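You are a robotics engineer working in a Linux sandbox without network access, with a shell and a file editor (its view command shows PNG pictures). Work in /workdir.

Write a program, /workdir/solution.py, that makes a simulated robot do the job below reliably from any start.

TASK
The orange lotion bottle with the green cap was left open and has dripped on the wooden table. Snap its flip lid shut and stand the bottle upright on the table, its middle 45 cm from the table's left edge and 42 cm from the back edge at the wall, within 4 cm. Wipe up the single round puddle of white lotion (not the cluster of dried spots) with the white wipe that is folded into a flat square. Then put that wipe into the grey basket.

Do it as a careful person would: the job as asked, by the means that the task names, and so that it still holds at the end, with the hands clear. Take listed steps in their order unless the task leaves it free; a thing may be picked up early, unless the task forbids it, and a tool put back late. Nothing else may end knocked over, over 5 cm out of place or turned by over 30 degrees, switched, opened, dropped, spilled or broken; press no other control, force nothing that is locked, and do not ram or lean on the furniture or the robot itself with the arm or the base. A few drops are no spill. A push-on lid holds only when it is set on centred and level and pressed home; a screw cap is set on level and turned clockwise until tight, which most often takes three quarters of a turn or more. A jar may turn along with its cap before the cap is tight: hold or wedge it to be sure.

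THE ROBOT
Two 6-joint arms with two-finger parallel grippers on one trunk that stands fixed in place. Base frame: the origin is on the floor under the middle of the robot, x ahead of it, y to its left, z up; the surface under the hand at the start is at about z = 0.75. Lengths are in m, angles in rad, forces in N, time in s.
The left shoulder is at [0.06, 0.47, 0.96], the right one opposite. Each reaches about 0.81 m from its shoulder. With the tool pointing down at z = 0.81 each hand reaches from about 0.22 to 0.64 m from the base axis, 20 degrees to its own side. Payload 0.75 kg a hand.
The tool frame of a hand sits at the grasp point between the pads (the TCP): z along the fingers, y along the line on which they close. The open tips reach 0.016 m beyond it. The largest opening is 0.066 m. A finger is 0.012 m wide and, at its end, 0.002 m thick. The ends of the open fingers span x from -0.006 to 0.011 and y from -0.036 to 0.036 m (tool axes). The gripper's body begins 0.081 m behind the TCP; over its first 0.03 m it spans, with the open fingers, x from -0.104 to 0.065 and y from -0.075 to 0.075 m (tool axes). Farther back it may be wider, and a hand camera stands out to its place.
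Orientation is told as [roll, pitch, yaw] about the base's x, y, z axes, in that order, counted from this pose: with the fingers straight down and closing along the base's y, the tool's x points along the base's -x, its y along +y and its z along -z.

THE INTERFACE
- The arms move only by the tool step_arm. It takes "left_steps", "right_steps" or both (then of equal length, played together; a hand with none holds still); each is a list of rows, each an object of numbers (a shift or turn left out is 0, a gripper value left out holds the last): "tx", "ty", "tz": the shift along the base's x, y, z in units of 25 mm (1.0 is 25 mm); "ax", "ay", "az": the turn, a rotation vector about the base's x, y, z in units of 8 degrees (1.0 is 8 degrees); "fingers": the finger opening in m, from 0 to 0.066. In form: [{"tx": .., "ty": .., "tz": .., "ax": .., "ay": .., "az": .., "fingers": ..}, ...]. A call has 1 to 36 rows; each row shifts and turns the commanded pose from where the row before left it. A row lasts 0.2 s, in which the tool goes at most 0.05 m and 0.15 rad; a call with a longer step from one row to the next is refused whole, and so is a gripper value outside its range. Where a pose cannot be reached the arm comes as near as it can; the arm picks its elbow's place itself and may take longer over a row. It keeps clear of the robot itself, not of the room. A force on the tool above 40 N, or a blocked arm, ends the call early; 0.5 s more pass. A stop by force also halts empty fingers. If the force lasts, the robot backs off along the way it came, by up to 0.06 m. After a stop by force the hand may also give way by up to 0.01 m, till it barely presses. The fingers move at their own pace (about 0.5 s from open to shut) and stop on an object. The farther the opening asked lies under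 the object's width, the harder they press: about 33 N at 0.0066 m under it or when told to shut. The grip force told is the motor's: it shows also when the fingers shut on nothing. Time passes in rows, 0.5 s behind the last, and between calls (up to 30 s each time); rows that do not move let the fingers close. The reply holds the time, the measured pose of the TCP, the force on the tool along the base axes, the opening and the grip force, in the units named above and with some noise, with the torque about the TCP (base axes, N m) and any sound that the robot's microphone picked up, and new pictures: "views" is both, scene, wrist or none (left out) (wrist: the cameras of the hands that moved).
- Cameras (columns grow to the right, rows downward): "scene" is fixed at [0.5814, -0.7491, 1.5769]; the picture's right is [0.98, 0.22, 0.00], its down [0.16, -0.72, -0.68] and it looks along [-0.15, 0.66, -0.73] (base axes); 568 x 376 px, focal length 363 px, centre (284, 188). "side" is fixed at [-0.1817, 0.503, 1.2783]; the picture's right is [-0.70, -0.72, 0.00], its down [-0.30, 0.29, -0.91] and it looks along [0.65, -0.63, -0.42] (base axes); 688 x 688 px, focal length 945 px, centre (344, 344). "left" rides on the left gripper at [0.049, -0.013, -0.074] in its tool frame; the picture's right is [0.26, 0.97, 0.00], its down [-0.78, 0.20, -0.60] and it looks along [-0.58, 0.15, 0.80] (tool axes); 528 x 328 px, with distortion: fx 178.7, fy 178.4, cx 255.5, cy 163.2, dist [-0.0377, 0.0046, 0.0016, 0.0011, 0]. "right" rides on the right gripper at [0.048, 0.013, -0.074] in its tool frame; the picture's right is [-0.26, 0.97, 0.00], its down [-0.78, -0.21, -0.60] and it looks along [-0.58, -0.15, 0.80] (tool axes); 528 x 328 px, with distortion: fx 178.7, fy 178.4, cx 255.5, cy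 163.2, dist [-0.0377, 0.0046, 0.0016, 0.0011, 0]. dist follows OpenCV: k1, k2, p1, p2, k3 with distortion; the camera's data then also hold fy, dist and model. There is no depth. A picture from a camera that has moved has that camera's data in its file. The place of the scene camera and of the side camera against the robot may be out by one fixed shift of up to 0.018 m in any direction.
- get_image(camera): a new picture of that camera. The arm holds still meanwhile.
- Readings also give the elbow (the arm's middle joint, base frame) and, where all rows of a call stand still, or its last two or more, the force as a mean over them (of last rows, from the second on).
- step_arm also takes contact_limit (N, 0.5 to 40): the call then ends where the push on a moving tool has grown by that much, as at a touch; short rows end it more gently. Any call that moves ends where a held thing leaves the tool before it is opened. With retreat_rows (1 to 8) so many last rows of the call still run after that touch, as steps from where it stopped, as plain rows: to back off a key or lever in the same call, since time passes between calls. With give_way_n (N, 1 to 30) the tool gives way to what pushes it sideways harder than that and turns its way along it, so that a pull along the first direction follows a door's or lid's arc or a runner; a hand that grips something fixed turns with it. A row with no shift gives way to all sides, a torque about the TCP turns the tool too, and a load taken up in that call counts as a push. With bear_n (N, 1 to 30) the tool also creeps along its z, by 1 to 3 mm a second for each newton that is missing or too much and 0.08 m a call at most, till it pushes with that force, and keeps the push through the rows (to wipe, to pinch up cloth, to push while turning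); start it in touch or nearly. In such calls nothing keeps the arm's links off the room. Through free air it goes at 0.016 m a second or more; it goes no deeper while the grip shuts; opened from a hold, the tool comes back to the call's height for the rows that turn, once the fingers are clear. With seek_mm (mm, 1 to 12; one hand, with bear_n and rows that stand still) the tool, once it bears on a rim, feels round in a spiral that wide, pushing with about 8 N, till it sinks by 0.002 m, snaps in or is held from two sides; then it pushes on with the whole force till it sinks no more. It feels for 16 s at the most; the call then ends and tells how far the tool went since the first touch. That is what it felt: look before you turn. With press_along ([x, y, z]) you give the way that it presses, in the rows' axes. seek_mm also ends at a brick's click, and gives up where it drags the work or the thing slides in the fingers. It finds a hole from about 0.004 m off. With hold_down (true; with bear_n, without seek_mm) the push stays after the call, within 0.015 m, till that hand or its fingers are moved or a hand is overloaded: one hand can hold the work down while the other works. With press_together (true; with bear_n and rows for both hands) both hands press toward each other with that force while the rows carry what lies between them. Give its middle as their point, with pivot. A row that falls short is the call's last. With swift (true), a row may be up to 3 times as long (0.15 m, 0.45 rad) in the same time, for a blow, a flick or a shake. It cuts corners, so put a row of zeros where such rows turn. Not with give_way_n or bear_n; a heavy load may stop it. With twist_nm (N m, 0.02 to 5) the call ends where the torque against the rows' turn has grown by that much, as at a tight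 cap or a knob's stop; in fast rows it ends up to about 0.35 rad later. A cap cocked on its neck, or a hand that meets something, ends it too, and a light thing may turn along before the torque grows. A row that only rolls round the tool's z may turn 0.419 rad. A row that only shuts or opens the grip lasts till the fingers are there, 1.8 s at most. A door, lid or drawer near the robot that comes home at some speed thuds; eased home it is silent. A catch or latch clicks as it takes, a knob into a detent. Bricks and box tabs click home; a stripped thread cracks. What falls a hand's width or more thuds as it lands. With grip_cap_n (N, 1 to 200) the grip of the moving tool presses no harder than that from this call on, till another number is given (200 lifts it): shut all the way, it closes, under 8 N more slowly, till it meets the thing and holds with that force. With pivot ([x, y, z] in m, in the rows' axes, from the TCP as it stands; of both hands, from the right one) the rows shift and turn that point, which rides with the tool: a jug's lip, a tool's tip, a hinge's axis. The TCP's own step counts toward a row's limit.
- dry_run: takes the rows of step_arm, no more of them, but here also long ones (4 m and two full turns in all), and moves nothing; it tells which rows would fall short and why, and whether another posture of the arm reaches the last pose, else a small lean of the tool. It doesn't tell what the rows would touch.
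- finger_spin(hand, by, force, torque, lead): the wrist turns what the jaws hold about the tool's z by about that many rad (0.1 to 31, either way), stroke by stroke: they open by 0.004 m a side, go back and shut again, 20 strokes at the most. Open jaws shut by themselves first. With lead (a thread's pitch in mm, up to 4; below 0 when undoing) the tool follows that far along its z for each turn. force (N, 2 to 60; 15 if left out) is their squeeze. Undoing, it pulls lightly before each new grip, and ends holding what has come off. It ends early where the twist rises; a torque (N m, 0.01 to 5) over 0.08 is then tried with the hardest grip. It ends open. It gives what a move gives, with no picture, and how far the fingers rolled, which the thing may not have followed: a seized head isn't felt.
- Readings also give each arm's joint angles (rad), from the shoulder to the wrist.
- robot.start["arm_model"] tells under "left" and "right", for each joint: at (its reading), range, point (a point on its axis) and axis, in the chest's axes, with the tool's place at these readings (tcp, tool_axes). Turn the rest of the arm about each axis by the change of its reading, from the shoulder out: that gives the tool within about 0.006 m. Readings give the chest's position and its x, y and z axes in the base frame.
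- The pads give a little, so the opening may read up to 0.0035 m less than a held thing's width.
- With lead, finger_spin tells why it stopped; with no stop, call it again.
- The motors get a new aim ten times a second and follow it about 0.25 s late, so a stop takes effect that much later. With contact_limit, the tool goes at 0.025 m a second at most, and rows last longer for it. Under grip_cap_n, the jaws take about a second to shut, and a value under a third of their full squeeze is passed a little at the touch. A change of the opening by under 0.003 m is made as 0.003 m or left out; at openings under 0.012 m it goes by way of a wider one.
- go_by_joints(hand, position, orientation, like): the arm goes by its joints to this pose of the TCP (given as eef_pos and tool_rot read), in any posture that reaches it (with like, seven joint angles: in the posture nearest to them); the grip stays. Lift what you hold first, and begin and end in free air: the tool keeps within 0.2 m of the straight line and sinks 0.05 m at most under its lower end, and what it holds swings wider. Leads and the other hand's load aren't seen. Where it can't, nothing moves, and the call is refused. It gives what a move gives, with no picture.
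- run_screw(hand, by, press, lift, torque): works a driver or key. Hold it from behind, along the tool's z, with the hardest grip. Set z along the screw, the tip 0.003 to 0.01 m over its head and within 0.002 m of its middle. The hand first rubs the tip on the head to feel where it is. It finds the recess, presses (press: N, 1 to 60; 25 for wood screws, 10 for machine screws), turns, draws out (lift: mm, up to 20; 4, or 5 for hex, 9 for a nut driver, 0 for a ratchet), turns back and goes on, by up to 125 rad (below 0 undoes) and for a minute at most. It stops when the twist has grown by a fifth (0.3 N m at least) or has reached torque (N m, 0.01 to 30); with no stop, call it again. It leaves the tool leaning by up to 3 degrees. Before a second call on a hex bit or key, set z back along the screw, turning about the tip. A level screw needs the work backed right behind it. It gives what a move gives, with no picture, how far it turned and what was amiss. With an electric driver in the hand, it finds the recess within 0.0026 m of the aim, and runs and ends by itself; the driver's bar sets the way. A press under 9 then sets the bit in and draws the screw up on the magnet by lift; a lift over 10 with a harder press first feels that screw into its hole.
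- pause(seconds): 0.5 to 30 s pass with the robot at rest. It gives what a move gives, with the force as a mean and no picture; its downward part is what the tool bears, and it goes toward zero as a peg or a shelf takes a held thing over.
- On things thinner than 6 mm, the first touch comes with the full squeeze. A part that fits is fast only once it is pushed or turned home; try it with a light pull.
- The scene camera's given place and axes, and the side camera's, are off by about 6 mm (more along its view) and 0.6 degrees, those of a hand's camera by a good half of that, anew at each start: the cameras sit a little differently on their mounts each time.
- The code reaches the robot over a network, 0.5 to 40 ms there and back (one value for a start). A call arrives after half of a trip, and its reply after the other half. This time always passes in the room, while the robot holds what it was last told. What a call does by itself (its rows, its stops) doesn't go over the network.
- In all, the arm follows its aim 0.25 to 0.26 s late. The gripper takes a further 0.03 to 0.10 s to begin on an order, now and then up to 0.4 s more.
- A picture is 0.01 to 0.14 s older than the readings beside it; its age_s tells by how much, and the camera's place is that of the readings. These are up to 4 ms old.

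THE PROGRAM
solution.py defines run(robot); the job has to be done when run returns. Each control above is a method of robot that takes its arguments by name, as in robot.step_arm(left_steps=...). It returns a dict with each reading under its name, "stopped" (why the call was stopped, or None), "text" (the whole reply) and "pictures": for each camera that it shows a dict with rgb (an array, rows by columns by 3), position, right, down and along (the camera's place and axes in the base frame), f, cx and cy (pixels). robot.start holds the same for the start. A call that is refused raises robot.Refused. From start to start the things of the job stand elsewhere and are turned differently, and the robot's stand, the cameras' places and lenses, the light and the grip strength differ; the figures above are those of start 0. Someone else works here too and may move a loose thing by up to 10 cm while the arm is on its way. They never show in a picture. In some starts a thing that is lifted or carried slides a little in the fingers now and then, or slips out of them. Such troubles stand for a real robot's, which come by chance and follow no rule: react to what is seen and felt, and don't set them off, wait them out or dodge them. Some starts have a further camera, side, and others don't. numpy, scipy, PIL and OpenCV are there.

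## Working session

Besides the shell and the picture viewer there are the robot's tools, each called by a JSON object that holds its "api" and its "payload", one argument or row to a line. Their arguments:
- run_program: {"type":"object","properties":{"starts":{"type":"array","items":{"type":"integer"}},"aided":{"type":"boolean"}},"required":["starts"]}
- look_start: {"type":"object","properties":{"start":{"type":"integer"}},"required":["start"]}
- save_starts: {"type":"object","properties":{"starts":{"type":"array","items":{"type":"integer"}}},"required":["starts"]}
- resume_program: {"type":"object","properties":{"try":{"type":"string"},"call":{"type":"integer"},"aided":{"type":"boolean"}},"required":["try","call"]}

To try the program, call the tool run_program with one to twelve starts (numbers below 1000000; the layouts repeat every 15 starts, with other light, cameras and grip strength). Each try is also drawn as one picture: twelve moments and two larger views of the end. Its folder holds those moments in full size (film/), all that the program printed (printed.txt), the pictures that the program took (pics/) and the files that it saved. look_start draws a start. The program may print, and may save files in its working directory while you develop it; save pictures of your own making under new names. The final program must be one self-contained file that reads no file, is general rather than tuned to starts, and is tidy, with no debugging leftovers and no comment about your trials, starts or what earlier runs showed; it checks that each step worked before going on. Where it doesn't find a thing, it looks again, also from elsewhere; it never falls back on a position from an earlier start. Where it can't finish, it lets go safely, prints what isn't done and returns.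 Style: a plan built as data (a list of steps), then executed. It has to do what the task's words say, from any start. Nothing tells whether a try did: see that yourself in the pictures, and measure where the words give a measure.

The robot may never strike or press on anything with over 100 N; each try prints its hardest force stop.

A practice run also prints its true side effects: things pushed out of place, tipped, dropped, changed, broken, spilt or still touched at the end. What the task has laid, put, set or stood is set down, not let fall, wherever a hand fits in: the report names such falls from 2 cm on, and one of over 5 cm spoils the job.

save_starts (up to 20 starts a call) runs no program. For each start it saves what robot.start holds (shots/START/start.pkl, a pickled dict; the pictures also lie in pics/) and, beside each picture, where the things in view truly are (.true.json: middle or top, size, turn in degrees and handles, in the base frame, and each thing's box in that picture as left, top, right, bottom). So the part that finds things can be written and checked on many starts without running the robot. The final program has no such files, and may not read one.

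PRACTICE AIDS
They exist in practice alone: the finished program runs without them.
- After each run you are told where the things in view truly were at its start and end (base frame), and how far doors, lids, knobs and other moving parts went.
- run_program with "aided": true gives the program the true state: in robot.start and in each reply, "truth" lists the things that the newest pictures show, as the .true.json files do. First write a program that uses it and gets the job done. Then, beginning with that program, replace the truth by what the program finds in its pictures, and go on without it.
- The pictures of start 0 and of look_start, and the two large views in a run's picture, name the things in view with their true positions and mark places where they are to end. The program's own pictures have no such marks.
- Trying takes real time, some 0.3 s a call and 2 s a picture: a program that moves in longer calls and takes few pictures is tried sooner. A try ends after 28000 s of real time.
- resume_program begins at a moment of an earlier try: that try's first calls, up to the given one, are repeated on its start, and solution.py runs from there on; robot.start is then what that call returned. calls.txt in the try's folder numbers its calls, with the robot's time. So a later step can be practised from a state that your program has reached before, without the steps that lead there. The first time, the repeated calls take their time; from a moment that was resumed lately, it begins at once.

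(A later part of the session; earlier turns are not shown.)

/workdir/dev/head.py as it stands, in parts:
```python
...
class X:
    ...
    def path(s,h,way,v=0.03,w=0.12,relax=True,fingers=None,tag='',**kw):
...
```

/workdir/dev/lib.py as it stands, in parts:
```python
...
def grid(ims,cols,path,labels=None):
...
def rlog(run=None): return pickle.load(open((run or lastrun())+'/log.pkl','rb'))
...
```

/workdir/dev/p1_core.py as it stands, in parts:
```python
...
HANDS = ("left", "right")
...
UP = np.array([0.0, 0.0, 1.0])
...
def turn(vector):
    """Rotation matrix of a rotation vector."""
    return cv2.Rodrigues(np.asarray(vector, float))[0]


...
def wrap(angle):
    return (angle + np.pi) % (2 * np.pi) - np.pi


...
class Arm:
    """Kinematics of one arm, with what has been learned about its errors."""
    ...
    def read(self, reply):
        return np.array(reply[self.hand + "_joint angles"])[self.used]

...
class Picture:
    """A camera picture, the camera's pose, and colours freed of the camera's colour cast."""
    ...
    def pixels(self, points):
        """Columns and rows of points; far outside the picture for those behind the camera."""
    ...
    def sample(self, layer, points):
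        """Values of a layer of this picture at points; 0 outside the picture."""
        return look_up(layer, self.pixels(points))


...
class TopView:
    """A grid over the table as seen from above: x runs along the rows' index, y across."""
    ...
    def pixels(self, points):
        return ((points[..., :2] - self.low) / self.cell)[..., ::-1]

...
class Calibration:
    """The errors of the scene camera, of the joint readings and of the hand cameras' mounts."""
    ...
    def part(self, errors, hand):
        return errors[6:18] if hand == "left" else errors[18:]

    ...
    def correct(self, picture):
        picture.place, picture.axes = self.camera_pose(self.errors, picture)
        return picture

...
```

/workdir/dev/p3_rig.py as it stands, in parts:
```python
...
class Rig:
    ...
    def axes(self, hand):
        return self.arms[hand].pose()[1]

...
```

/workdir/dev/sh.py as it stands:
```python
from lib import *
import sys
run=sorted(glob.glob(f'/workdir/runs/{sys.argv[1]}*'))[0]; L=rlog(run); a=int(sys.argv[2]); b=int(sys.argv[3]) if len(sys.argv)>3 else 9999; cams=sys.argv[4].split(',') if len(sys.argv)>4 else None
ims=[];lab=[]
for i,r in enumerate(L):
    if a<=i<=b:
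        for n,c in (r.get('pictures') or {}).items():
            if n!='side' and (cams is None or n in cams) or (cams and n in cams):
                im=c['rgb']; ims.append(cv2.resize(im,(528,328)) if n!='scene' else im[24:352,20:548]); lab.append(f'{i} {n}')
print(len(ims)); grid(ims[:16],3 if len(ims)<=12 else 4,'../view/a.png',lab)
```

{"api": "run_program", "payload": {
  "starts": [9],
  "aided": true
}}

```text
start 9: the program ran to its end; ended at 129 s after 87 calls; force stops 0; side effects: none; picture: runs/008_start9/film.png
truly, at the start (base frame, m): hand lotion flip lid middle [0.425, 0.15, 0.891], turned to 100.0 degrees (shut 0.0, open 150.0); hand lotion bottle middle [0.414, 0.133, 0.809], turned -34.0 degrees; wooden table top [0.498, -0.13, 0.75], turned -90.0 degrees; folded wet wipe middle [0.339, -0.038, 0.752], its own corners [[0.306, 0.0, 0.75], [0.305, 0.0, 0.75], [0.306, -0.001, 0.751], [0.307, 0.0, 0.751]], 27% lying open; plastic basket middle [0.565, -0.202, 0.788], turned -17.0 degrees; hand lotion cap middle [0.414, 0.133, 0.868], turned -34.0 degrees; crumpled wet wipe middle [0.478, -0.258, 0.762], its own corners [[0.422, -0.31, 0.779], [0.503, -0.301, 0.753], [0.539, -0.239, 0.771], [0.444, -0.221, 0.753]], 53% lying open; pack of wet wipes middle [0.602, -0.248, 0.759]; fresh wet wipe middle [0.601, -0.248, 0.76], its own corners [[0.561, -0.314, 0.76], [0.597, -0.325, 0.76], [0.64, -0.181, 0.76], [0.605, -0.171, 0.76]], 67% lying open; elbow rub flip lid middle [0.751, 0.171, 0.893], turned to -0.0 degrees (shut 0.0, open 150.0); night lotion flip lid middle [0.755, 0.249, 0.893], turned to -0.0 degrees (shut 0.0, open 150.0); elbow rub cap middle [0.751, 0.171, 0.88], turned -94.0 degrees; night lotion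 cap middle [0.755, 0.25, 0.88], turned -86.0 degrees
truly, at the end (base frame, m): hand lotion flip lid middle [0.582, 0.048, 0.883], turned to 10.0 degrees (shut 0.0, open 150.0); hand lotion bottle middle [0.582, 0.048, 0.809], turned -59.0 degrees; wooden table top [0.498, -0.13, 0.75], turned -90.0 degrees; folded wet wipe middle [0.339, -0.038, 0.752], its own corners [[0.306, 0.0, 0.75], [0.305, 0.0, 0.75], [0.306, -0.001, 0.751], [0.307, 0.0, 0.751]], 27% lying open; plastic basket middle [0.565, -0.202, 0.788], turned -17.0 degrees; hand lotion cap middle [0.582, 0.048, 0.868], turned -59.0 degrees; elbow rub cap middle [0.751, 0.171, 0.88], turned -94.0 degrees; elbow rub flip lid middle [0.751, 0.171, 0.893], turned to -0.0 degrees (shut 0.0, open 150.0); elbow rub bottle middle [0.751, 0.171, 0.815], turned -94.0 degrees; foot talc flip lid middle [0.774, 0.016, 0.862], turned to -0.0 degrees (shut 0.0, open 150.0); foot talc cap middle [0.774, 0.016, 0.849], turned -93.0 degrees; foot talc bottle middle [0.774, 0.016, 0.8], turned -93.0 degrees; night lotion cap middle [0.755, 0.25, 0.88], turned -86.0 degrees; night lotion flip lid middle [0.755, 0.249, 0.893], turned to -0.0 degrees (shut 0.0, open 150.0); night lotion bottle middle [0.755, 0.25, 0.815], turned -86.0 degrees; crumpled wet wipe middle [0.478, -0.258, 0.762], its own corners [[0.422, -0.31, 0.779], [0.503, -0.301, 0.753], [0.539, -0.239, 0.771], [0.444, -0.221, 0.753]], 53% lying open
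truly, parts that move: hand lotion flip lid turns from 0 (shut) to 150 (open) degrees: 100 at the start, 9.6 to 100.1 on the way, 10 at the end; elbow rub flip lid turns from 0 (shut) to 150 (open) degrees: -0 at the start, -0 to -0 on the way, -0 at the end; night lotion flip lid turns from 0 (shut) to 150 (open) degrees: -0 at the start, -0 to -0 on the way, -0 at the end; foot talc flip lid turns from 0 (shut) to 150 (open) degrees: -0 at the start, -0 to -0 on the way, -0 at the end
```

```bash
cd /workdir/dev; sed -n '24,200p' ../runs/008_start9/dbg.txt | grep -v "views.*} $" | cut -c1-200
```

```text
cal [7, 6] [-0.3616 -0.136   0.5091 -2.6104  2.8089 -2.1621] [-0.0001  0.0126  0.0169]
   bottle [0.414, 0.133, 0.809] -34.0 0 lid 100.0
q [ 52.5495 -11.2365 129.9109 100.7285 -18.6386 -86.9847]
24 l t=52 n=0 [ 364.7  166.6 1021.6] tilt 60.1 yaw -33.9 roll -0.6 q [101. -18. -87.] F [3.1, 0.9, 3.3] w 0.0659 0.0  
26 l t=55 n=5 [361.7 167.8 863.9] tilt 58.8 yaw -34.2 roll 0.2 q [ 31. -37. -12.] F [2.7, -4.1, 7.1] w 0.0659 0.1  
27 l t=55 n=1 [363.  168.3 864.9] tilt 59.4 yaw -34.2 roll 0.3 q [ 30. -38. -12.] F [5.7, -9.3, -7.0] w 0.0659 0.1  
28 l t=56 n=1 [363.7 167.8 867.2] tilt 59.7 yaw -34.0 roll 0.2 q [ 30. -38. -12.] F [-1.2, 3.5, -11.5] w 0.0659 0.0  
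   bottle [0.414, 0.133, 0.809] -34.0 0 lid 100.0
30 l t=58 n=3 [380.5 154.8 858.6] tilt 60.4 yaw -33.7 roll -0.2 q [ 29. -39. -10.] F [-7.7, 8.2, 7.7] w 0.0659 0.0  
31 l t=59 n=3 [400.3 144.4 845.6] tilt 60.4 yaw -33.6 roll -0.4 q [ 26. -39.  -9.] F [-8.7, 9.7, 5.8] w 0.0659 0.1  
32 l t=60 n=3 [414.9 133.7 833.6] tilt 59.9 yaw -34.2 roll 0.0 q [ 25. -37.  -9.] F [-8.9, 8.6, 5.9] w 0.0659 0.2  
34 l t=64 n=1 [416.6 133.5 833.4] tilt 59.8 yaw -33.9 roll 0.1 q [ 25. -37. -10.] F [-4.4, 6.1, 5.9] w 0.0266 12.8 {'grip_cap_n': 15} 
   bottle [0.413, 0.132, 0.81] -34.0 1 lid 100.0
36 l t=66 n=4 [413.6 135.4 848.5] tilt 59.3 yaw -34.0 roll 0.1 q [ 27. -34. -12.] F [9.0, -9.4, -13.2] w 0.0266 12.9  
37 l t=67 n=2 [413.6 133.8 855.2] tilt 59.7 yaw -33.8 roll 0.1 q [ 28. -34. -13.] F [-1.3, 3.3, -13.5] w 0.0266 12.8  
   bottle [0.41, 0.131, 0.831] -34.0 1 lid 100.0
39 l t=70 n=8 [398.4  58.6 858.6] tilt 61.1 yaw -84.8 roll -1.5 q [-77. -45.  50.] F [-13.7, 7.8, 3.9] w 0.0267 12.8  
40 l t=70 n=1 [398.1  58.6 856.6] tilt 60.5 yaw -85.8 roll -0.5 q [-78. -45.  50.] F [-10.3, 7.7, 4.7] w 0.0267 12.9  
41 l t=71 n=1 [400.7  60.2 853.2] tilt 59.5 yaw -85.0 roll 0.1 q [-78. -44.  50.] F [10.5, -5.0, -4.7] w 0.0267 12.9  
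   bottle [0.407, 0.064, 0.829] -85.0 1 lid 100.0
43 l t=73 n=3 [400.2  60.9 839.9] tilt 59.8 yaw -84.8 roll -0.2 q [-76. -44.  47.] F [-5.4, 2.1, 5.2] w 0.0267 12.3  
44 l t=74 n=2 [401.8  59.7 834.1] tilt 60.1 yaw -85.0 roll 0.3 q [-74. -45.  45.] F [-11.2, 8.9, 5.5] w 0.0267 12.9  
   bottle [0.408, 0.063, 0.81] -85.0 1 lid 100.0
46 r t=76 n=1 [ 280.6 -351.4 1041.1] tilt 2.9 yaw 24.8 roll 1.7 q [ 1. 85.  2.] F [3.9, 1.1, 3.3] w 0.0 23.3  
47 r t=79 n=14 [453.8  33.3 946.6] tilt 48.9 yaw -264.9 roll 1.4 q [ 47.  58. -74.] F [-6.8, -6.3, 2.2] w 0.0 22.5  
48 r t=80 n=2 [455.1  36.3 952.5] tilt 49.2 yaw -265.0 roll 1.0 q [ 47.  58. -73.] F [-9.4, -6.9, -6.3] w 0.0 23.0  
49 r t=81 n=2 [457.5  36.8 957. ] tilt 49.7 yaw -265.3 roll 0.5 q [ 47.  57. -73.] F [20.6, 17.8, 0.0] w 0.0 22.8  
51 r t=83 n=6 [453.   58.4 915.7] tilt 50.3 yaw -264.8 roll -0.6 q [ 49.  53. -77.] F [-14.5, -14.1, 2.2] w 0.0 23.0  
52 r t=84 n=1 [454.7  59.2 911.8] tilt 50.3 yaw -265.2 roll -0.9 q [ 49.  52. -77.] F [-8.0, -7.9, 4.0] w 0.0 22.7  
53 r t=85 n=1 [452.9  60.  907.2] tilt 50.0 yaw -264.9 roll 0.4 q [ 49.  53. -76.] F [-19.9, -17.0, 0.2] w 0.0 22.6  
   bottle [0.409, 0.061, 0.811] -85.0 1 lid 100.1
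55 r t=87 n=3 [439.4  57.4 897.9] tilt 49.2 yaw -265.3 roll 0.8 q [ 50.  50. -78.] F [20.9, 18.0, -4.7] w 0.0 23.1  
56 r t=88 n=3 [438.   59.4 908.1] tilt 50.2 yaw -265.2 roll 0.1 q [ 51.  50. -78.] F [14.1, 13.5, -5.1] w 0.0 23.0  
   bottle [0.409, 0.061, 0.811] -85.0 1 lid 100.1
58 r t=90 n=3 [424.1  57.1 911.3] tilt 50.2 yaw -264.7 roll -0.1 q [ 52.  49. -80.] F [19.6, 16.7, -3.5] w 0.0 23.4  
   bottle [0.409, 0.061, 0.81] -85.0 1 lid 74.3
60 r t=92 n=3 [413.5  56.1 908.5] tilt 49.9 yaw -265.2 roll -0.3 q [ 53.  46. -81.] F [18.8, 16.0, -3.8] w 0.0 22.9  
   bottle [0.408, 0.061, 0.81] -85.0 2 lid 38.2
62 r t=93 n=2 [402.6  55.6 909.4] tilt 49.9 yaw -265.2 roll -0.1 q [ 54.  45. -82.] F [17.4, 16.9, -4.5] w 0.0 23.5  
   bottle [0.408, 0.061, 0.81] -85.0 2 lid 24.4
   bottle [0.408, 0.061, 0.81] -85.0 2 lid 10.0
   bottle [0.408, 0.06, 0.81] -85.0 2 lid 9.7
   bottle [0.408, 0.06, 0.81] -86.0 1 lid 9.6
   bottle [0.408, 0.06, 0.81] -86.0 1 lid 9.6
   bottle [0.408, 0.06, 0.81] -86.0 1 lid 9.8
70 r t=106 n=2 [407.3  56.4 902.6] tilt 47.0 yaw -264.4 roll 2.1 q [ 48.  50. -76.] F [-12.6, -14.3, 4.7] w 0.0 22.9  
71 r t=108 n=5 [408.7  60.3 911.7] tilt 47.5 yaw -264.3 roll 1.9 q [ 48.  50. -74.] F [-3.0, -3.3, -6.7] w 0.0 22.7  
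72 r t=109 n=4 [412.6  64.1 935. ] tilt 49.5 yaw -265.1 roll 0.3 q [ 49.  50. -74.] F [1.9, 3.2, -5.3] w 0.0 23.2  
73 r t=110 n=2 [413.7  27.2 968.2] tilt 50.4 yaw -264.9 roll 0.3 q [ 50.  52. -78.] F [15.7, 15.9, -2.8] w 0.0 23.2  
   bottle [0.408, 0.06, 0.81] -86.0 1 lid 10.0
75 r t=114 n=14 [ 279.9 -356.5 1052.4] tilt 1.1 yaw 26.9 roll -0.8 q [-2. 89.  1.] F [9.0, 6.0, 4.0] w 0.0 23.0  
76 r t=115 n=3 [ 278.6 -362.5 1030.8] tilt 0.7 yaw 24.8 roll -0.6 q [-2. 85.  2.] F [0.5, 1.0, 7.1] w 0.0 22.4  
77 l t=116 n=4 [400.9  63.3 848.1] tilt 59.5 yaw -84.5 roll -0.2 q [-77. -44.  49.] F [12.6, -10.2, -11.9] w 0.0266 12.7  
78 l t=117 n=2 [400.7  62.8 853.1] tilt 59.2 yaw -84.7 roll -0.6 q [-79. -44.  51.] F [-1.3, 0.8, -10.9] w 0.0266 12.2  
79 l t=120 n=12 [580.4  50.2 856.4] tilt 60.1 yaw -59.0 roll 1.1 q [-85. -25.  74.] F [-16.1, 10.2, 4.8] w 0.0266 12.5  
80 l t=121 n=1 [582.1  51.3 853.8] tilt 59.6 yaw -58.4 roll 0.2 q [-87. -25.  77.] F [-18.4, 9.9, 5.1] w 0.0266 12.6  
   bottle [0.583, 0.05, 0.832] -59.0 1 lid 10.0
82 l t=123 n=4 [579.6  49.7 840.4] tilt 59.8 yaw -58.8 roll -0.1 q [-82. -26.  73.] F [-1.3, 0.3, 4.4] w 0.0266 13.2  
83 l t=124 n=3 [579.5  48.7 834.1] tilt 60.2 yaw -59.2 roll 0.1 q [-80. -26.  70.] F [-15.5, 9.4, 7.0] w 0.0266 12.7  
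   bottle [0.58, 0.048, 0.811] -59.0 1 lid 10.0
85 l t=126 n=1 [580.2  48.8 834.9] tilt 60.4 yaw -59.2 roll -0.2 q [-80. -26.  70.] F [-10.6, 6.3, 6.7] w 0.0496 0.1  
86 l t=128 n=8 [549.  100.4 865.1] tilt 59.9 yaw -59.2 roll -0.3 q [-74. -30.  61.] F [15.4, -10.2, -8.5] w 0.0496 0.1  
   bottle [0.582, 0.048, 0.809] -59.0 0 lid 10.0
```

```bash
cd /workdir/dev; grep -E "^6[4-9] " ../runs/008_start9/dbg.txt | cut -c1-200; python sh.py 008 50 74 right,left
```

```text
64 l t=95 n=1 [401.9  57.6 834.2] tilt 60.4 yaw -85.2 roll 0.4 q [-74. -45.  45.] F [-3.3, 1.9, 2.9] w 0.0267 13.3 {'views': 'both'} 
65 r t=97 n=8 [402.   56.  906.3] tilt 51.4 yaw -265.1 roll -1.5 q [ 57.  43. -86.] F [5.6, 4.2, 3.1] w 0.0 22.8 {'bear_n': 3, 'press_along': [0, 0, -1], 'views': 'wrist'} 
66 r t=99 n=8 [404.2  58.5 903.9] tilt 52.7 yaw -265.5 roll -2.4 q [ 60.  42. -89.] F [0.9, 0.1, 9.4] w 0.0 22.8 {'bear_n': 6, 'press_along': [0, 0, -1], 'views': 'wrist'} 
67 r t=101 n=8 [406.7  59.3 902.5] tilt 53.4 yaw -265.8 roll -2.8 q [ 61.  41. -91.] F [6.5, 5.1, 13.2] w 0.0 22.6 {'bear_n': 10, 'press_along': [0, 0, -1], 'views': 'wrist'} 
68 r t=103 n=8 [408.6  61.4 901.9] tilt 54.3 yaw -266.1 roll -3.5 q [ 63.  41. -93.] F [8.1, 5.6, 17.5] w 0.0 23.0 {'bear_n': 15, 'press_along': [0, 0, -1], 'views': 'wrist'} 
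69 r t=105 n=8 [413.4  63.6 901.6] tilt 55.8 yaw -266.7 roll -4.5 q [ 66.  39. -96.] F [3.5, 0.3, 25.0] w 0.0 22.7 {'bear_n': 22, 'press_along': [0, 0, -1], 'views': 'wrist'} 
13
```

View /workdir/view/a.png

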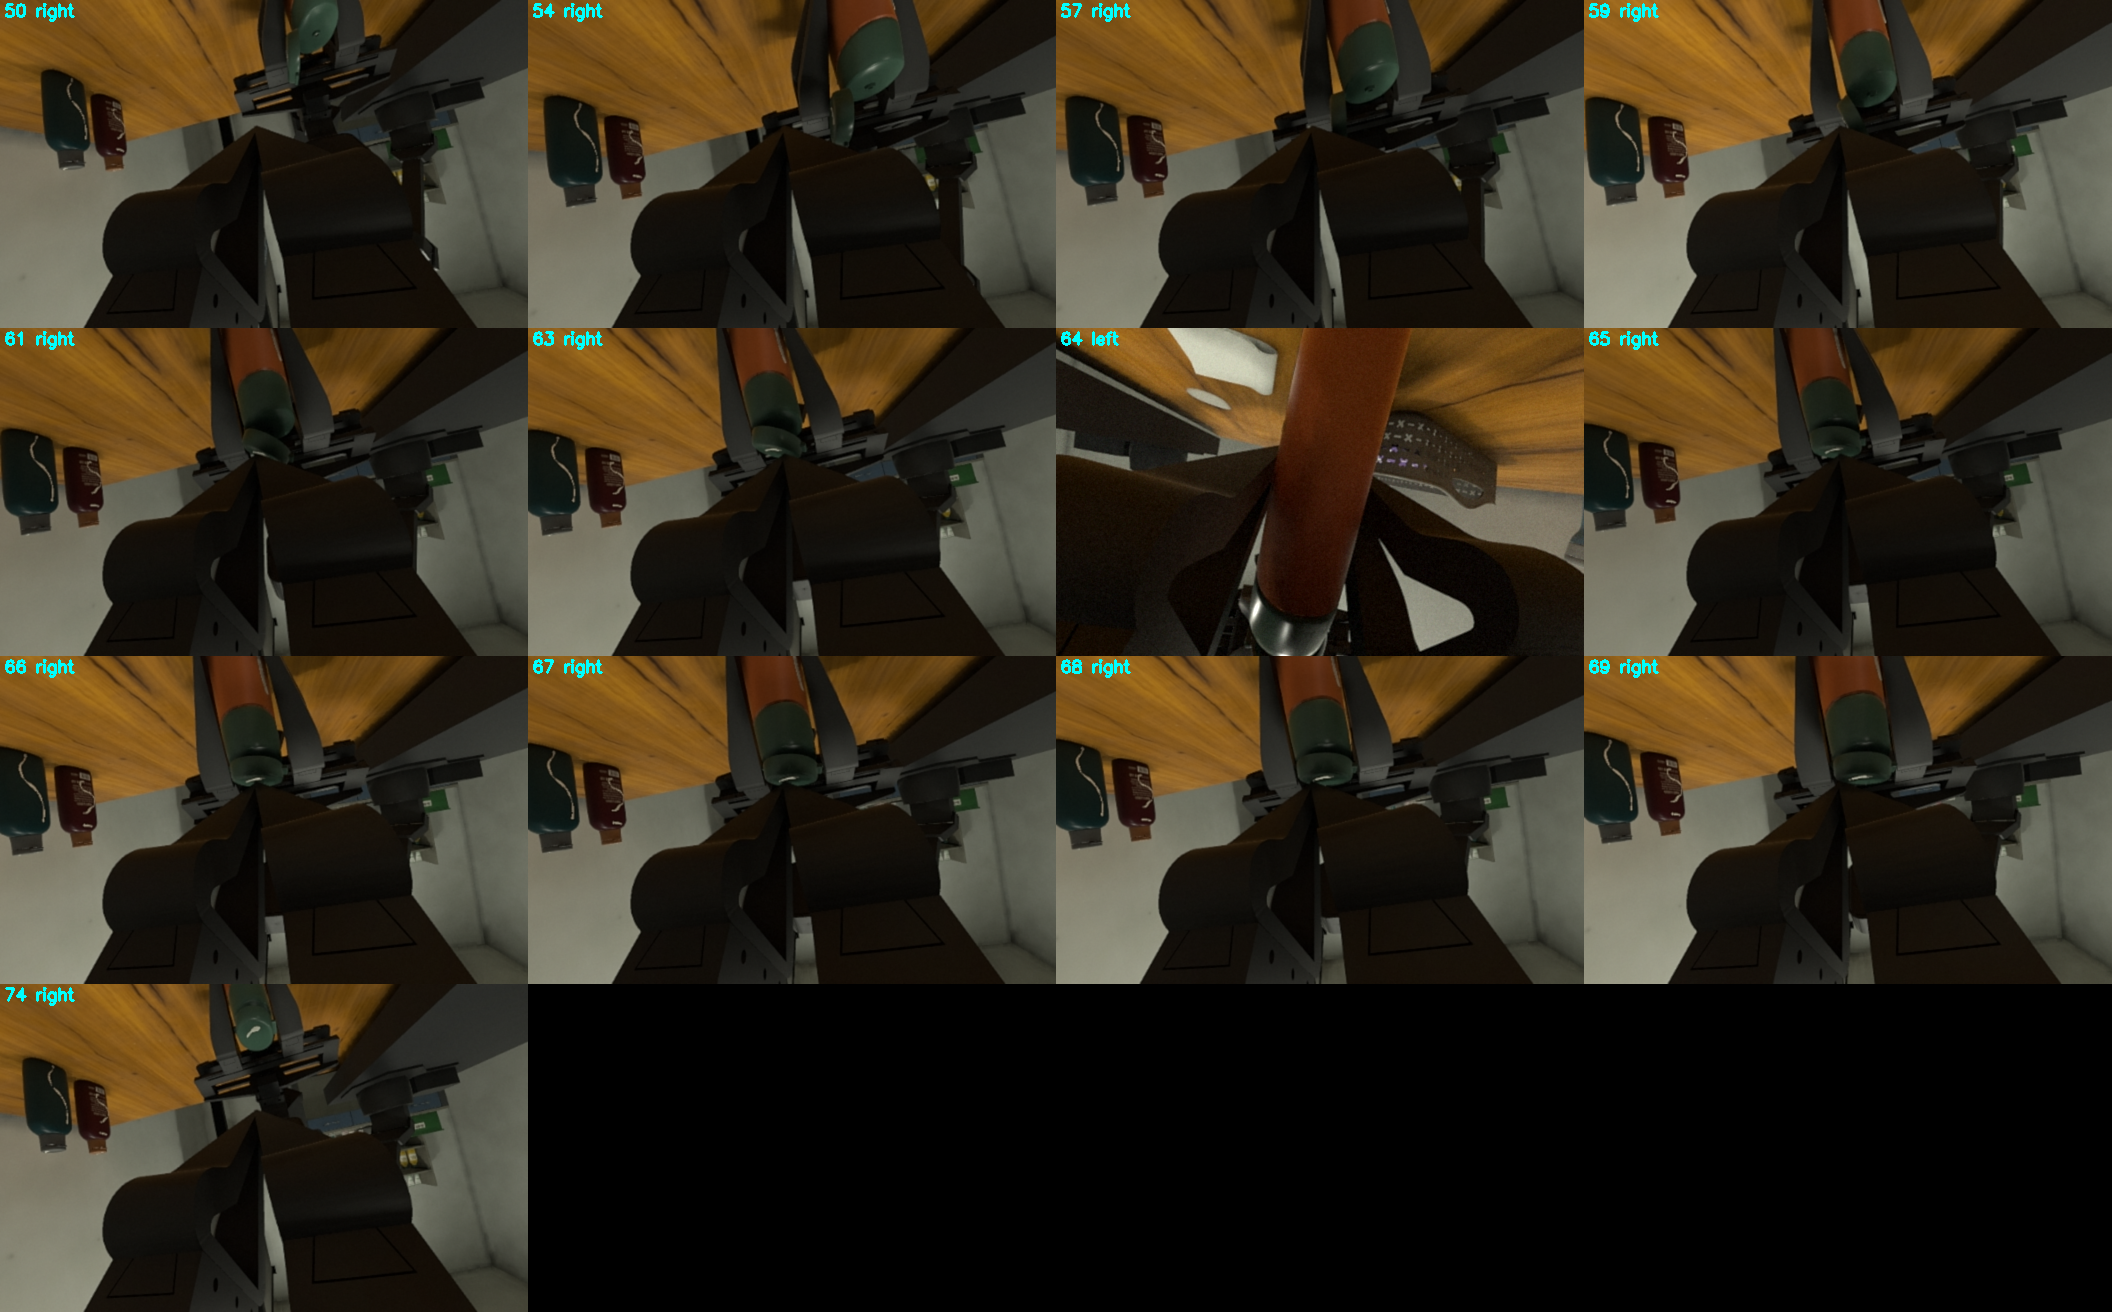

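```bash
cd /workdir/dev; cat > rl.py <<'E'
# rebuilds pictures of a logged run, with the calibration the run had
from lib import *
import sys
for f in('p1_core.py','p2_find.py'):
    if os.path.exists('/workdir/dev/'+f): exec(open('/workdir/dev/'+f).read())
np.set_printoptions(precision=4,suppress=True,linewidth=200)
class Run:
    def __init__(s,name):
        s.dir=sorted(glob.glob(f'/workdir/runs/{name}*'))[0]; s.L=rlog(s.dir); st=s.L[0]
        s.arms={h:Arm(st,h) for h in HANDS}; s.cal=Calibration(s.arms,st)
        e=[r['errors'] for r in s.L if 'errors' in r]
        if e: s.cal.errors=e[-1]
        for h,a in s.arms.items(): a.offsets=s.cal.part(s.cal.errors,h)[:6]
    def pics(s,idx,cams=HANDS+('scene',)):
        out=[]
        for i in idx:
            if i>=len(s.L): break
            r=s.L[i]
            for n,d in (r.get('pictures') or {}).items():
                if n in cams:
                    p=s.cal.correct(Picture(n,d,s.arms[n].read(r) if n in HANDS else None)); p.i=i; out.append(p)
        return out
def zoom(p,P,r=0.08,size=360,layer=None):
    uv=p.pixels(np.array(P,float)); k=p.lens[0,0]*r/((np.asarray(P)-p.place)@p.axes[:,2]); s=size/(2*abs(k))
    M=np.array([[s,0,size/2-s*uv[0]],[0,s,size/2-s*uv[1]]])
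    return cv2.warpAffine(p.rgb if layer is None else layer,M,(size,size),flags=cv2.INTER_LINEAR),(lambda q:np.asarray(q)@M[:,:2].T+M[:,2])
E
cat > b1.py <<'E'
from rl import *
R=Run('008'); ims=[];lab=[]
for idx,c in(([14,16,18,25,29],(0.41,0.14,0.83)),([50,54,74],(0.404,0.067,0.86))):
    for p in R.pics(idx,HANDS):
        im,_=zoom(p,c,0.09 if p.i<40 else 0.05,400); ims.append((255*(im/255.)**0.7).astype(np.uint8)); lab.append(f'{p.i} {p.camera}')
R=Run('007')
for p in R.pics([4,6,29],HANDS): ims.append((255*(zoom(p,(0.41,0.14,0.83),0.09,400)[0]/255.)**0.7).astype(np.uint8)); lab.append(f'{p.i}')
for p in R.pics([23],('scene',)): ims.append(zoom(p,(0.41,0.14,0.83),0.09,400)[0]); lab.append(f'{p.i}')
grid(ims,4,'../view/a.png',lab)
E
python b1.py
```

```text
(no output)
```

View /workdir/view/a.png

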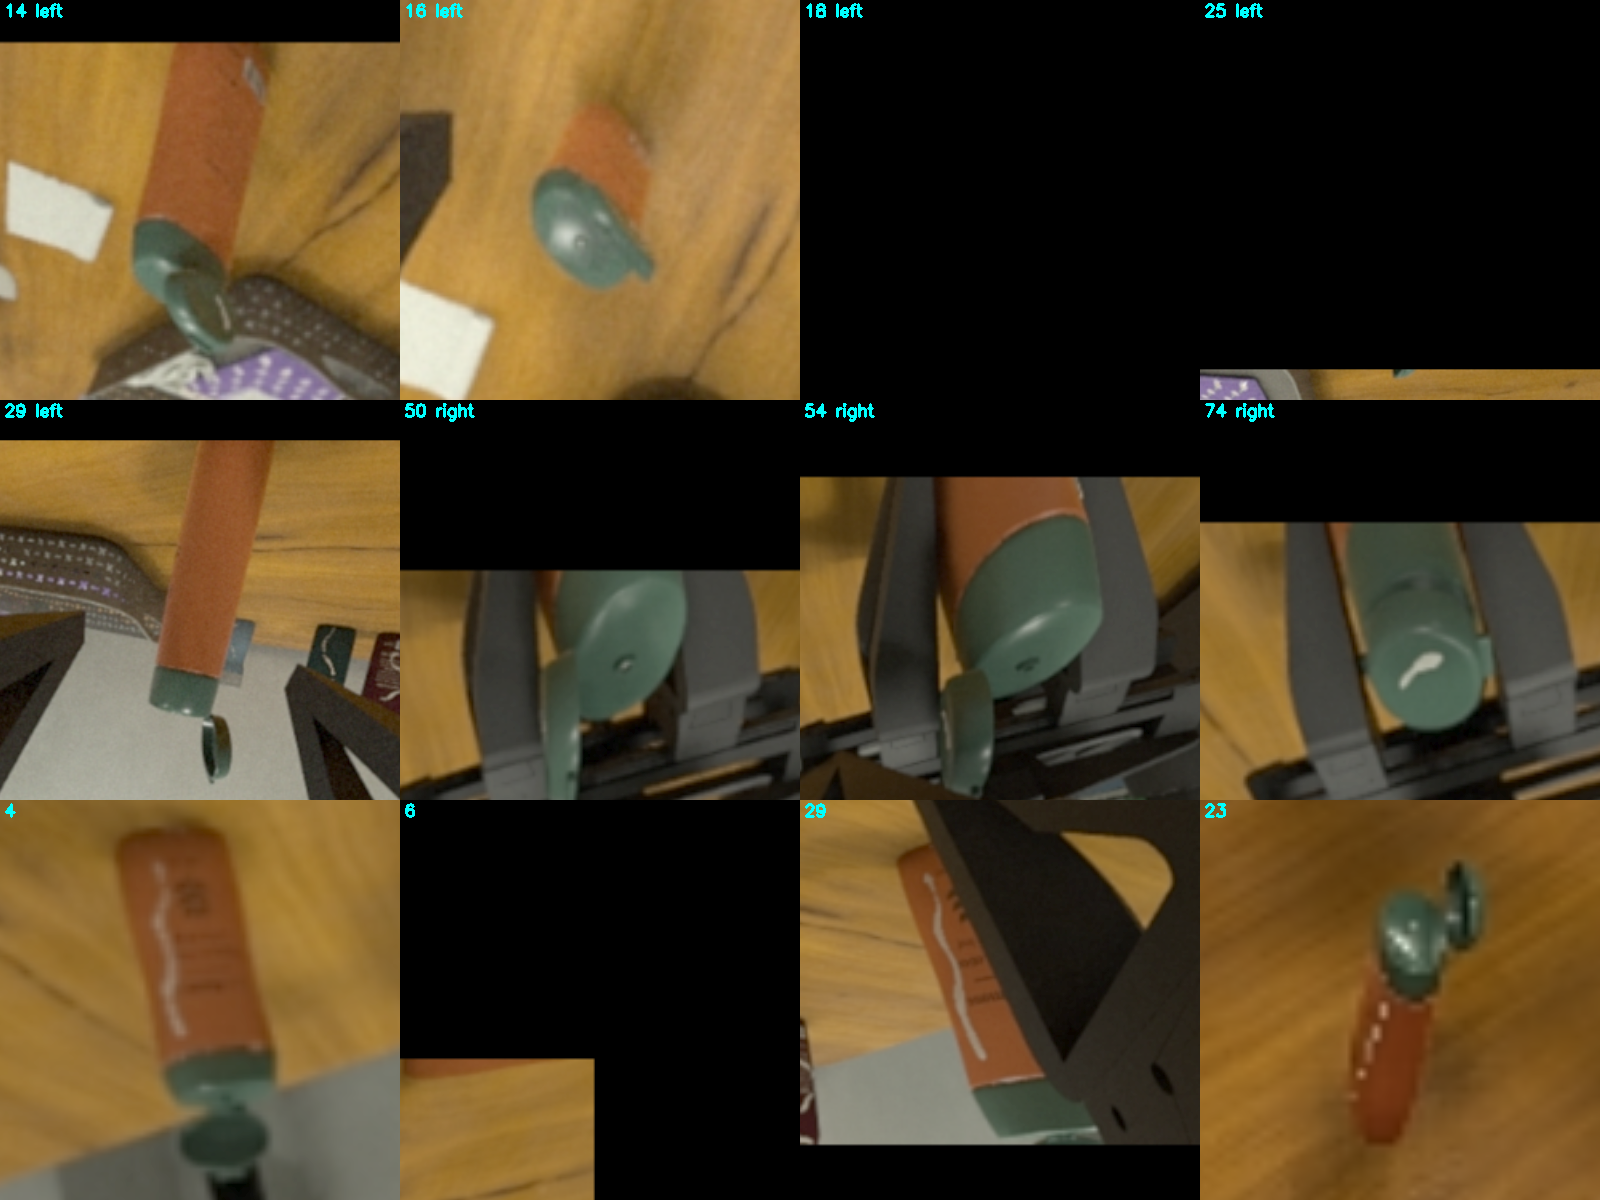

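```bash
cd /workdir/dev; cat > p2_find.py <<'E'


# ---------------------------------------------------------------- finding the bottle

def oval(z, long, short):
    angles = np.linspace(0, 2 * np.pi, 20, endpoint=False)
    return np.c_[long * np.cos(angles), short * np.sin(angles), np.full(20, z)]


# The bottle's own axes: x along its broad side, y toward the hinge, z up from its foot.
BODY = np.vstack([oval(0.0, 0.025, 0.013), oval(0.006, 0.0275, 0.0155),
                  oval(0.110, 0.027, 0.0145)])
CAP = np.vstack([oval(0.110, 0.027, 0.014), oval(0.127, 0.023, 0.0135)])
LID = np.vstack([oval(0.127, 0.022, 0.014), oval(0.133, 0.021, 0.013)])
HINGE = np.array([0.0, 0.014, 0.127])
LID_OPEN = np.radians(100)


@dataclass
class Bottle:
    foot: np.ndarray
    yaw: float
    lid: float          # how far the lid stands open
    match: float = 0.0  # share of the outline seen in the right colours, less that in wrong ones

    def point(self, along, behind, up):
        return self.foot + turn(UP * self.yaw) @ [along, behind, up]

    def parts(self):
        lid = (LID - HINGE) @ turn([-self.lid, 0, 0]).T + HINGE
        return [part @ turn(UP * self.yaw).T + self.foot for part in (BODY, CAP, lid)]


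def bottle_colours(picture):
    """How much each pixel speaks for (1) or against (-1) the orange body and the green cap."""
    orange = np.clip((picture.red - 0.53) / 0.08, -1, 1)
    green = np.clip((0.01 - picture.red) / 0.08, -1, 1)
    dull = np.clip((95 - picture.rgb.max(-1).astype(np.float32)) / 25, 0, 1)
    dull *= np.clip((0.6 - picture.yellow) / 0.15, 0, 1)
    pale = np.clip((picture.light - 90) / 30, 0, 1) * np.clip((picture.red + 0.12) / 0.06, 0, 1)
    return (np.maximum(orange, dull - 1).astype(np.float32),
            np.maximum(np.minimum(green, 1 - 1.7 * pale), 1.1 * dull - 1).astype(np.float32))


class BottleView:
    """The part of a picture round the bottle, resampled for drawing outlines into it."""

    SIZE, SPAN = 160, 0.22

    def __init__(self, picture, colours, centre):
        self.place, way = picture.place, centre - picture.place
        self.axes = Rotation.align_vectors([way], [UP])[0].as_matrix()
        self.zoom = self.SIZE / self.SPAN * np.linalg.norm(way)
        rows, columns = (np.mgrid[:self.SIZE, :self.SIZE] - self.SIZE / 2) / self.zoom
        points = self.place + np.stack([columns, rows, np.ones_like(rows)], -1) @ self.axes.T
        self.orange, self.green = (picture.sample(layer, points) for layer in colours)

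    def cover(self, points):
        local = (points - self.place) @ self.axes
        pixels = local[:, :2] / np.maximum(local[:, 2:], 0.01) * self.zoom + self.SIZE / 2
        mask = np.zeros((self.SIZE, self.SIZE), np.uint8)
        cv2.fillConvexPoly(mask, cv2.convexHull((16 * pixels).astype(np.int32)), 1, shift=4)
        return mask > 0

    def weigh(self, parts):
        """The evidence under the outline, and how much there is to see of it."""
        body, top = self.cover(parts[0]), self.cover(parts[1]) | self.cover(parts[2])
        values = np.r_[self.orange[body & ~top], self.green[top]]
        return values.sum(), np.abs(values).sum()


def fit_bottle(pictures, guess, any_yaw=False, free_lid=False):
    """The standing bottle near a guess whose outline fits the pictures best."""
    views = [BottleView(p, bottle_colours(p), guess.point(0, 0, 0.075)) for p in pictures]
    views = [view for view in views if (view.orange > 0.5).sum() + (view.green > 0.5).sum() > 50]

    def bottle(v):
        return Bottle(guess.foot + 0.005 * np.r_[v[:2], 0], wrap(guess.yaw + 0.2 * v[2]),
                      np.clip(guess.lid + 0.2 * v[3], 0, 2.6) if free_lid else guess.lid)

    def weigh(v):
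        parts = bottle(v).parts()
        return np.sum([view.weigh(parts) for view in views] or [(0, 0)], 0)

    def improve(v, calls):
        simplex = np.vstack([v, v + np.eye(len(v))])
        return minimize(lambda v: -weigh(v)[0], v, method="Nelder-Mead", options={
            "initial_simplex": simplex, "maxfev": calls, "xatol": 0.04, "fatol": 5})

    turns = np.arange(6) * np.pi / 3 / 0.2 if any_yaw else [0.0]
    tries = [improve(np.r_[0, 0, t, [0] * free_lid].astype(float), 50) for t in turns]
    best = improve(min(tries, key=lambda result: result.fun).x, 120).x
    found, (score, seen) = bottle(best), weigh(best)
    found.match = score / max(seen, 1500)
    return found


def find_bottle(pictures, lid):
    """The standing bottle anywhere on the table, or None."""
    grid = TopView((0.2, -0.4), (0.85, 0.55), 0.006).points
    score = 0
    for picture in pictures:
        orange, green = bottle_colours(picture)
        body = np.mean([picture.sample(orange, grid + z * UP)
                        for z in (0.01, 0.03, 0.05, 0.07, 0.09)], 0)
        score += np.maximum(body, -0.3) + 0.5 * np.maximum(
            picture.sample(green, grid + 0.12 * UP), -0.3) * (body > -0.5)
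    score = cv2.GaussianBlur(score, (0, 0), 1)
    guess = Bottle(grid[np.unravel_index(score.argmax(), score.shape)], 0.0, lid)
    found = fit_bottle(pictures, guess, any_yaw=True)
    return found if found.match > 0.5 else None
E
cat > b2.py <<'E'
from rl import *
import time
def draw(p,b,r=0.1,size=300):
    im,f=zoom(p,b.point(0,0,0.075),r,size); im=(255*(im/255.)**0.7).astype(np.uint8)
    o,g=bottle_colours(p); ev=np.dstack([o,g,0*o]); ev=zoom(p,b.point(0,0,0.075),r,size,(ev*127+128).astype(np.uint8))[0]
    for part in b.parts():
        for I in(im,ev): cv2.polylines(I,[cv2.convexHull((f(p.pixels(part))*16).astype(np.int32))],True,(0,0,255),1,cv2.LINE_AA,4)
    return [im,ev]
if __name__=='__main__':
    R=Run('008'); P=R.pics(range(30)); t=time.time(); b=find_bottle(P,LID_OPEN); print(b,np.degrees(b.yaw),time.time()-t)
    ims=[]
    for p in P:
        if p.i in(4,14,16,23,29): ims+=draw(p,b)
    P=R.pics([45,50,54]); b=fit_bottle(P,Bottle(np.array([0.404,0.067,0.75]),np.radians(-85),LID_OPEN)); print(b,np.degrees(b.yaw))
    for p in P:
        if p.i in(45,50,54) and p.camera!='scene' or p.i==54: ims+=draw(p,b,0.08)
    P=R.pics([74]); b.lid=0.1; b=fit_bottle(P,b,free_lid=True); print(b,np.degrees(b.yaw),np.degrees(b.lid))
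    for p in P: ims+=draw(p,b,0.08)
    grid(ims,6,'../view/a.png')
E
python b2.py
```

```text
Bottle(foot=array([0.4075, 0.1417, 0.75  ]), yaw=np.float64(-0.6519171866451821), lid=np.float64(1.7453292519943295), match=np.float32(0.74426836)) -37.35210338681129 0.8530151844024658
Bottle(foot=array([0.4004, 0.0703, 0.75  ]), yaw=np.float64(-1.6201601744232519), lid=np.float64(1.7453292519943295), match=np.float32(0.7603231)) -92.82834012963164
Bottle(foot=array([0.3983, 0.0674, 0.75  ]), yaw=np.float64(-1.2056981694524054), lid=np.float64(0.520115933703346), match=np.float32(0.9278611)) -69.08141647627198 29.800447858707855
```

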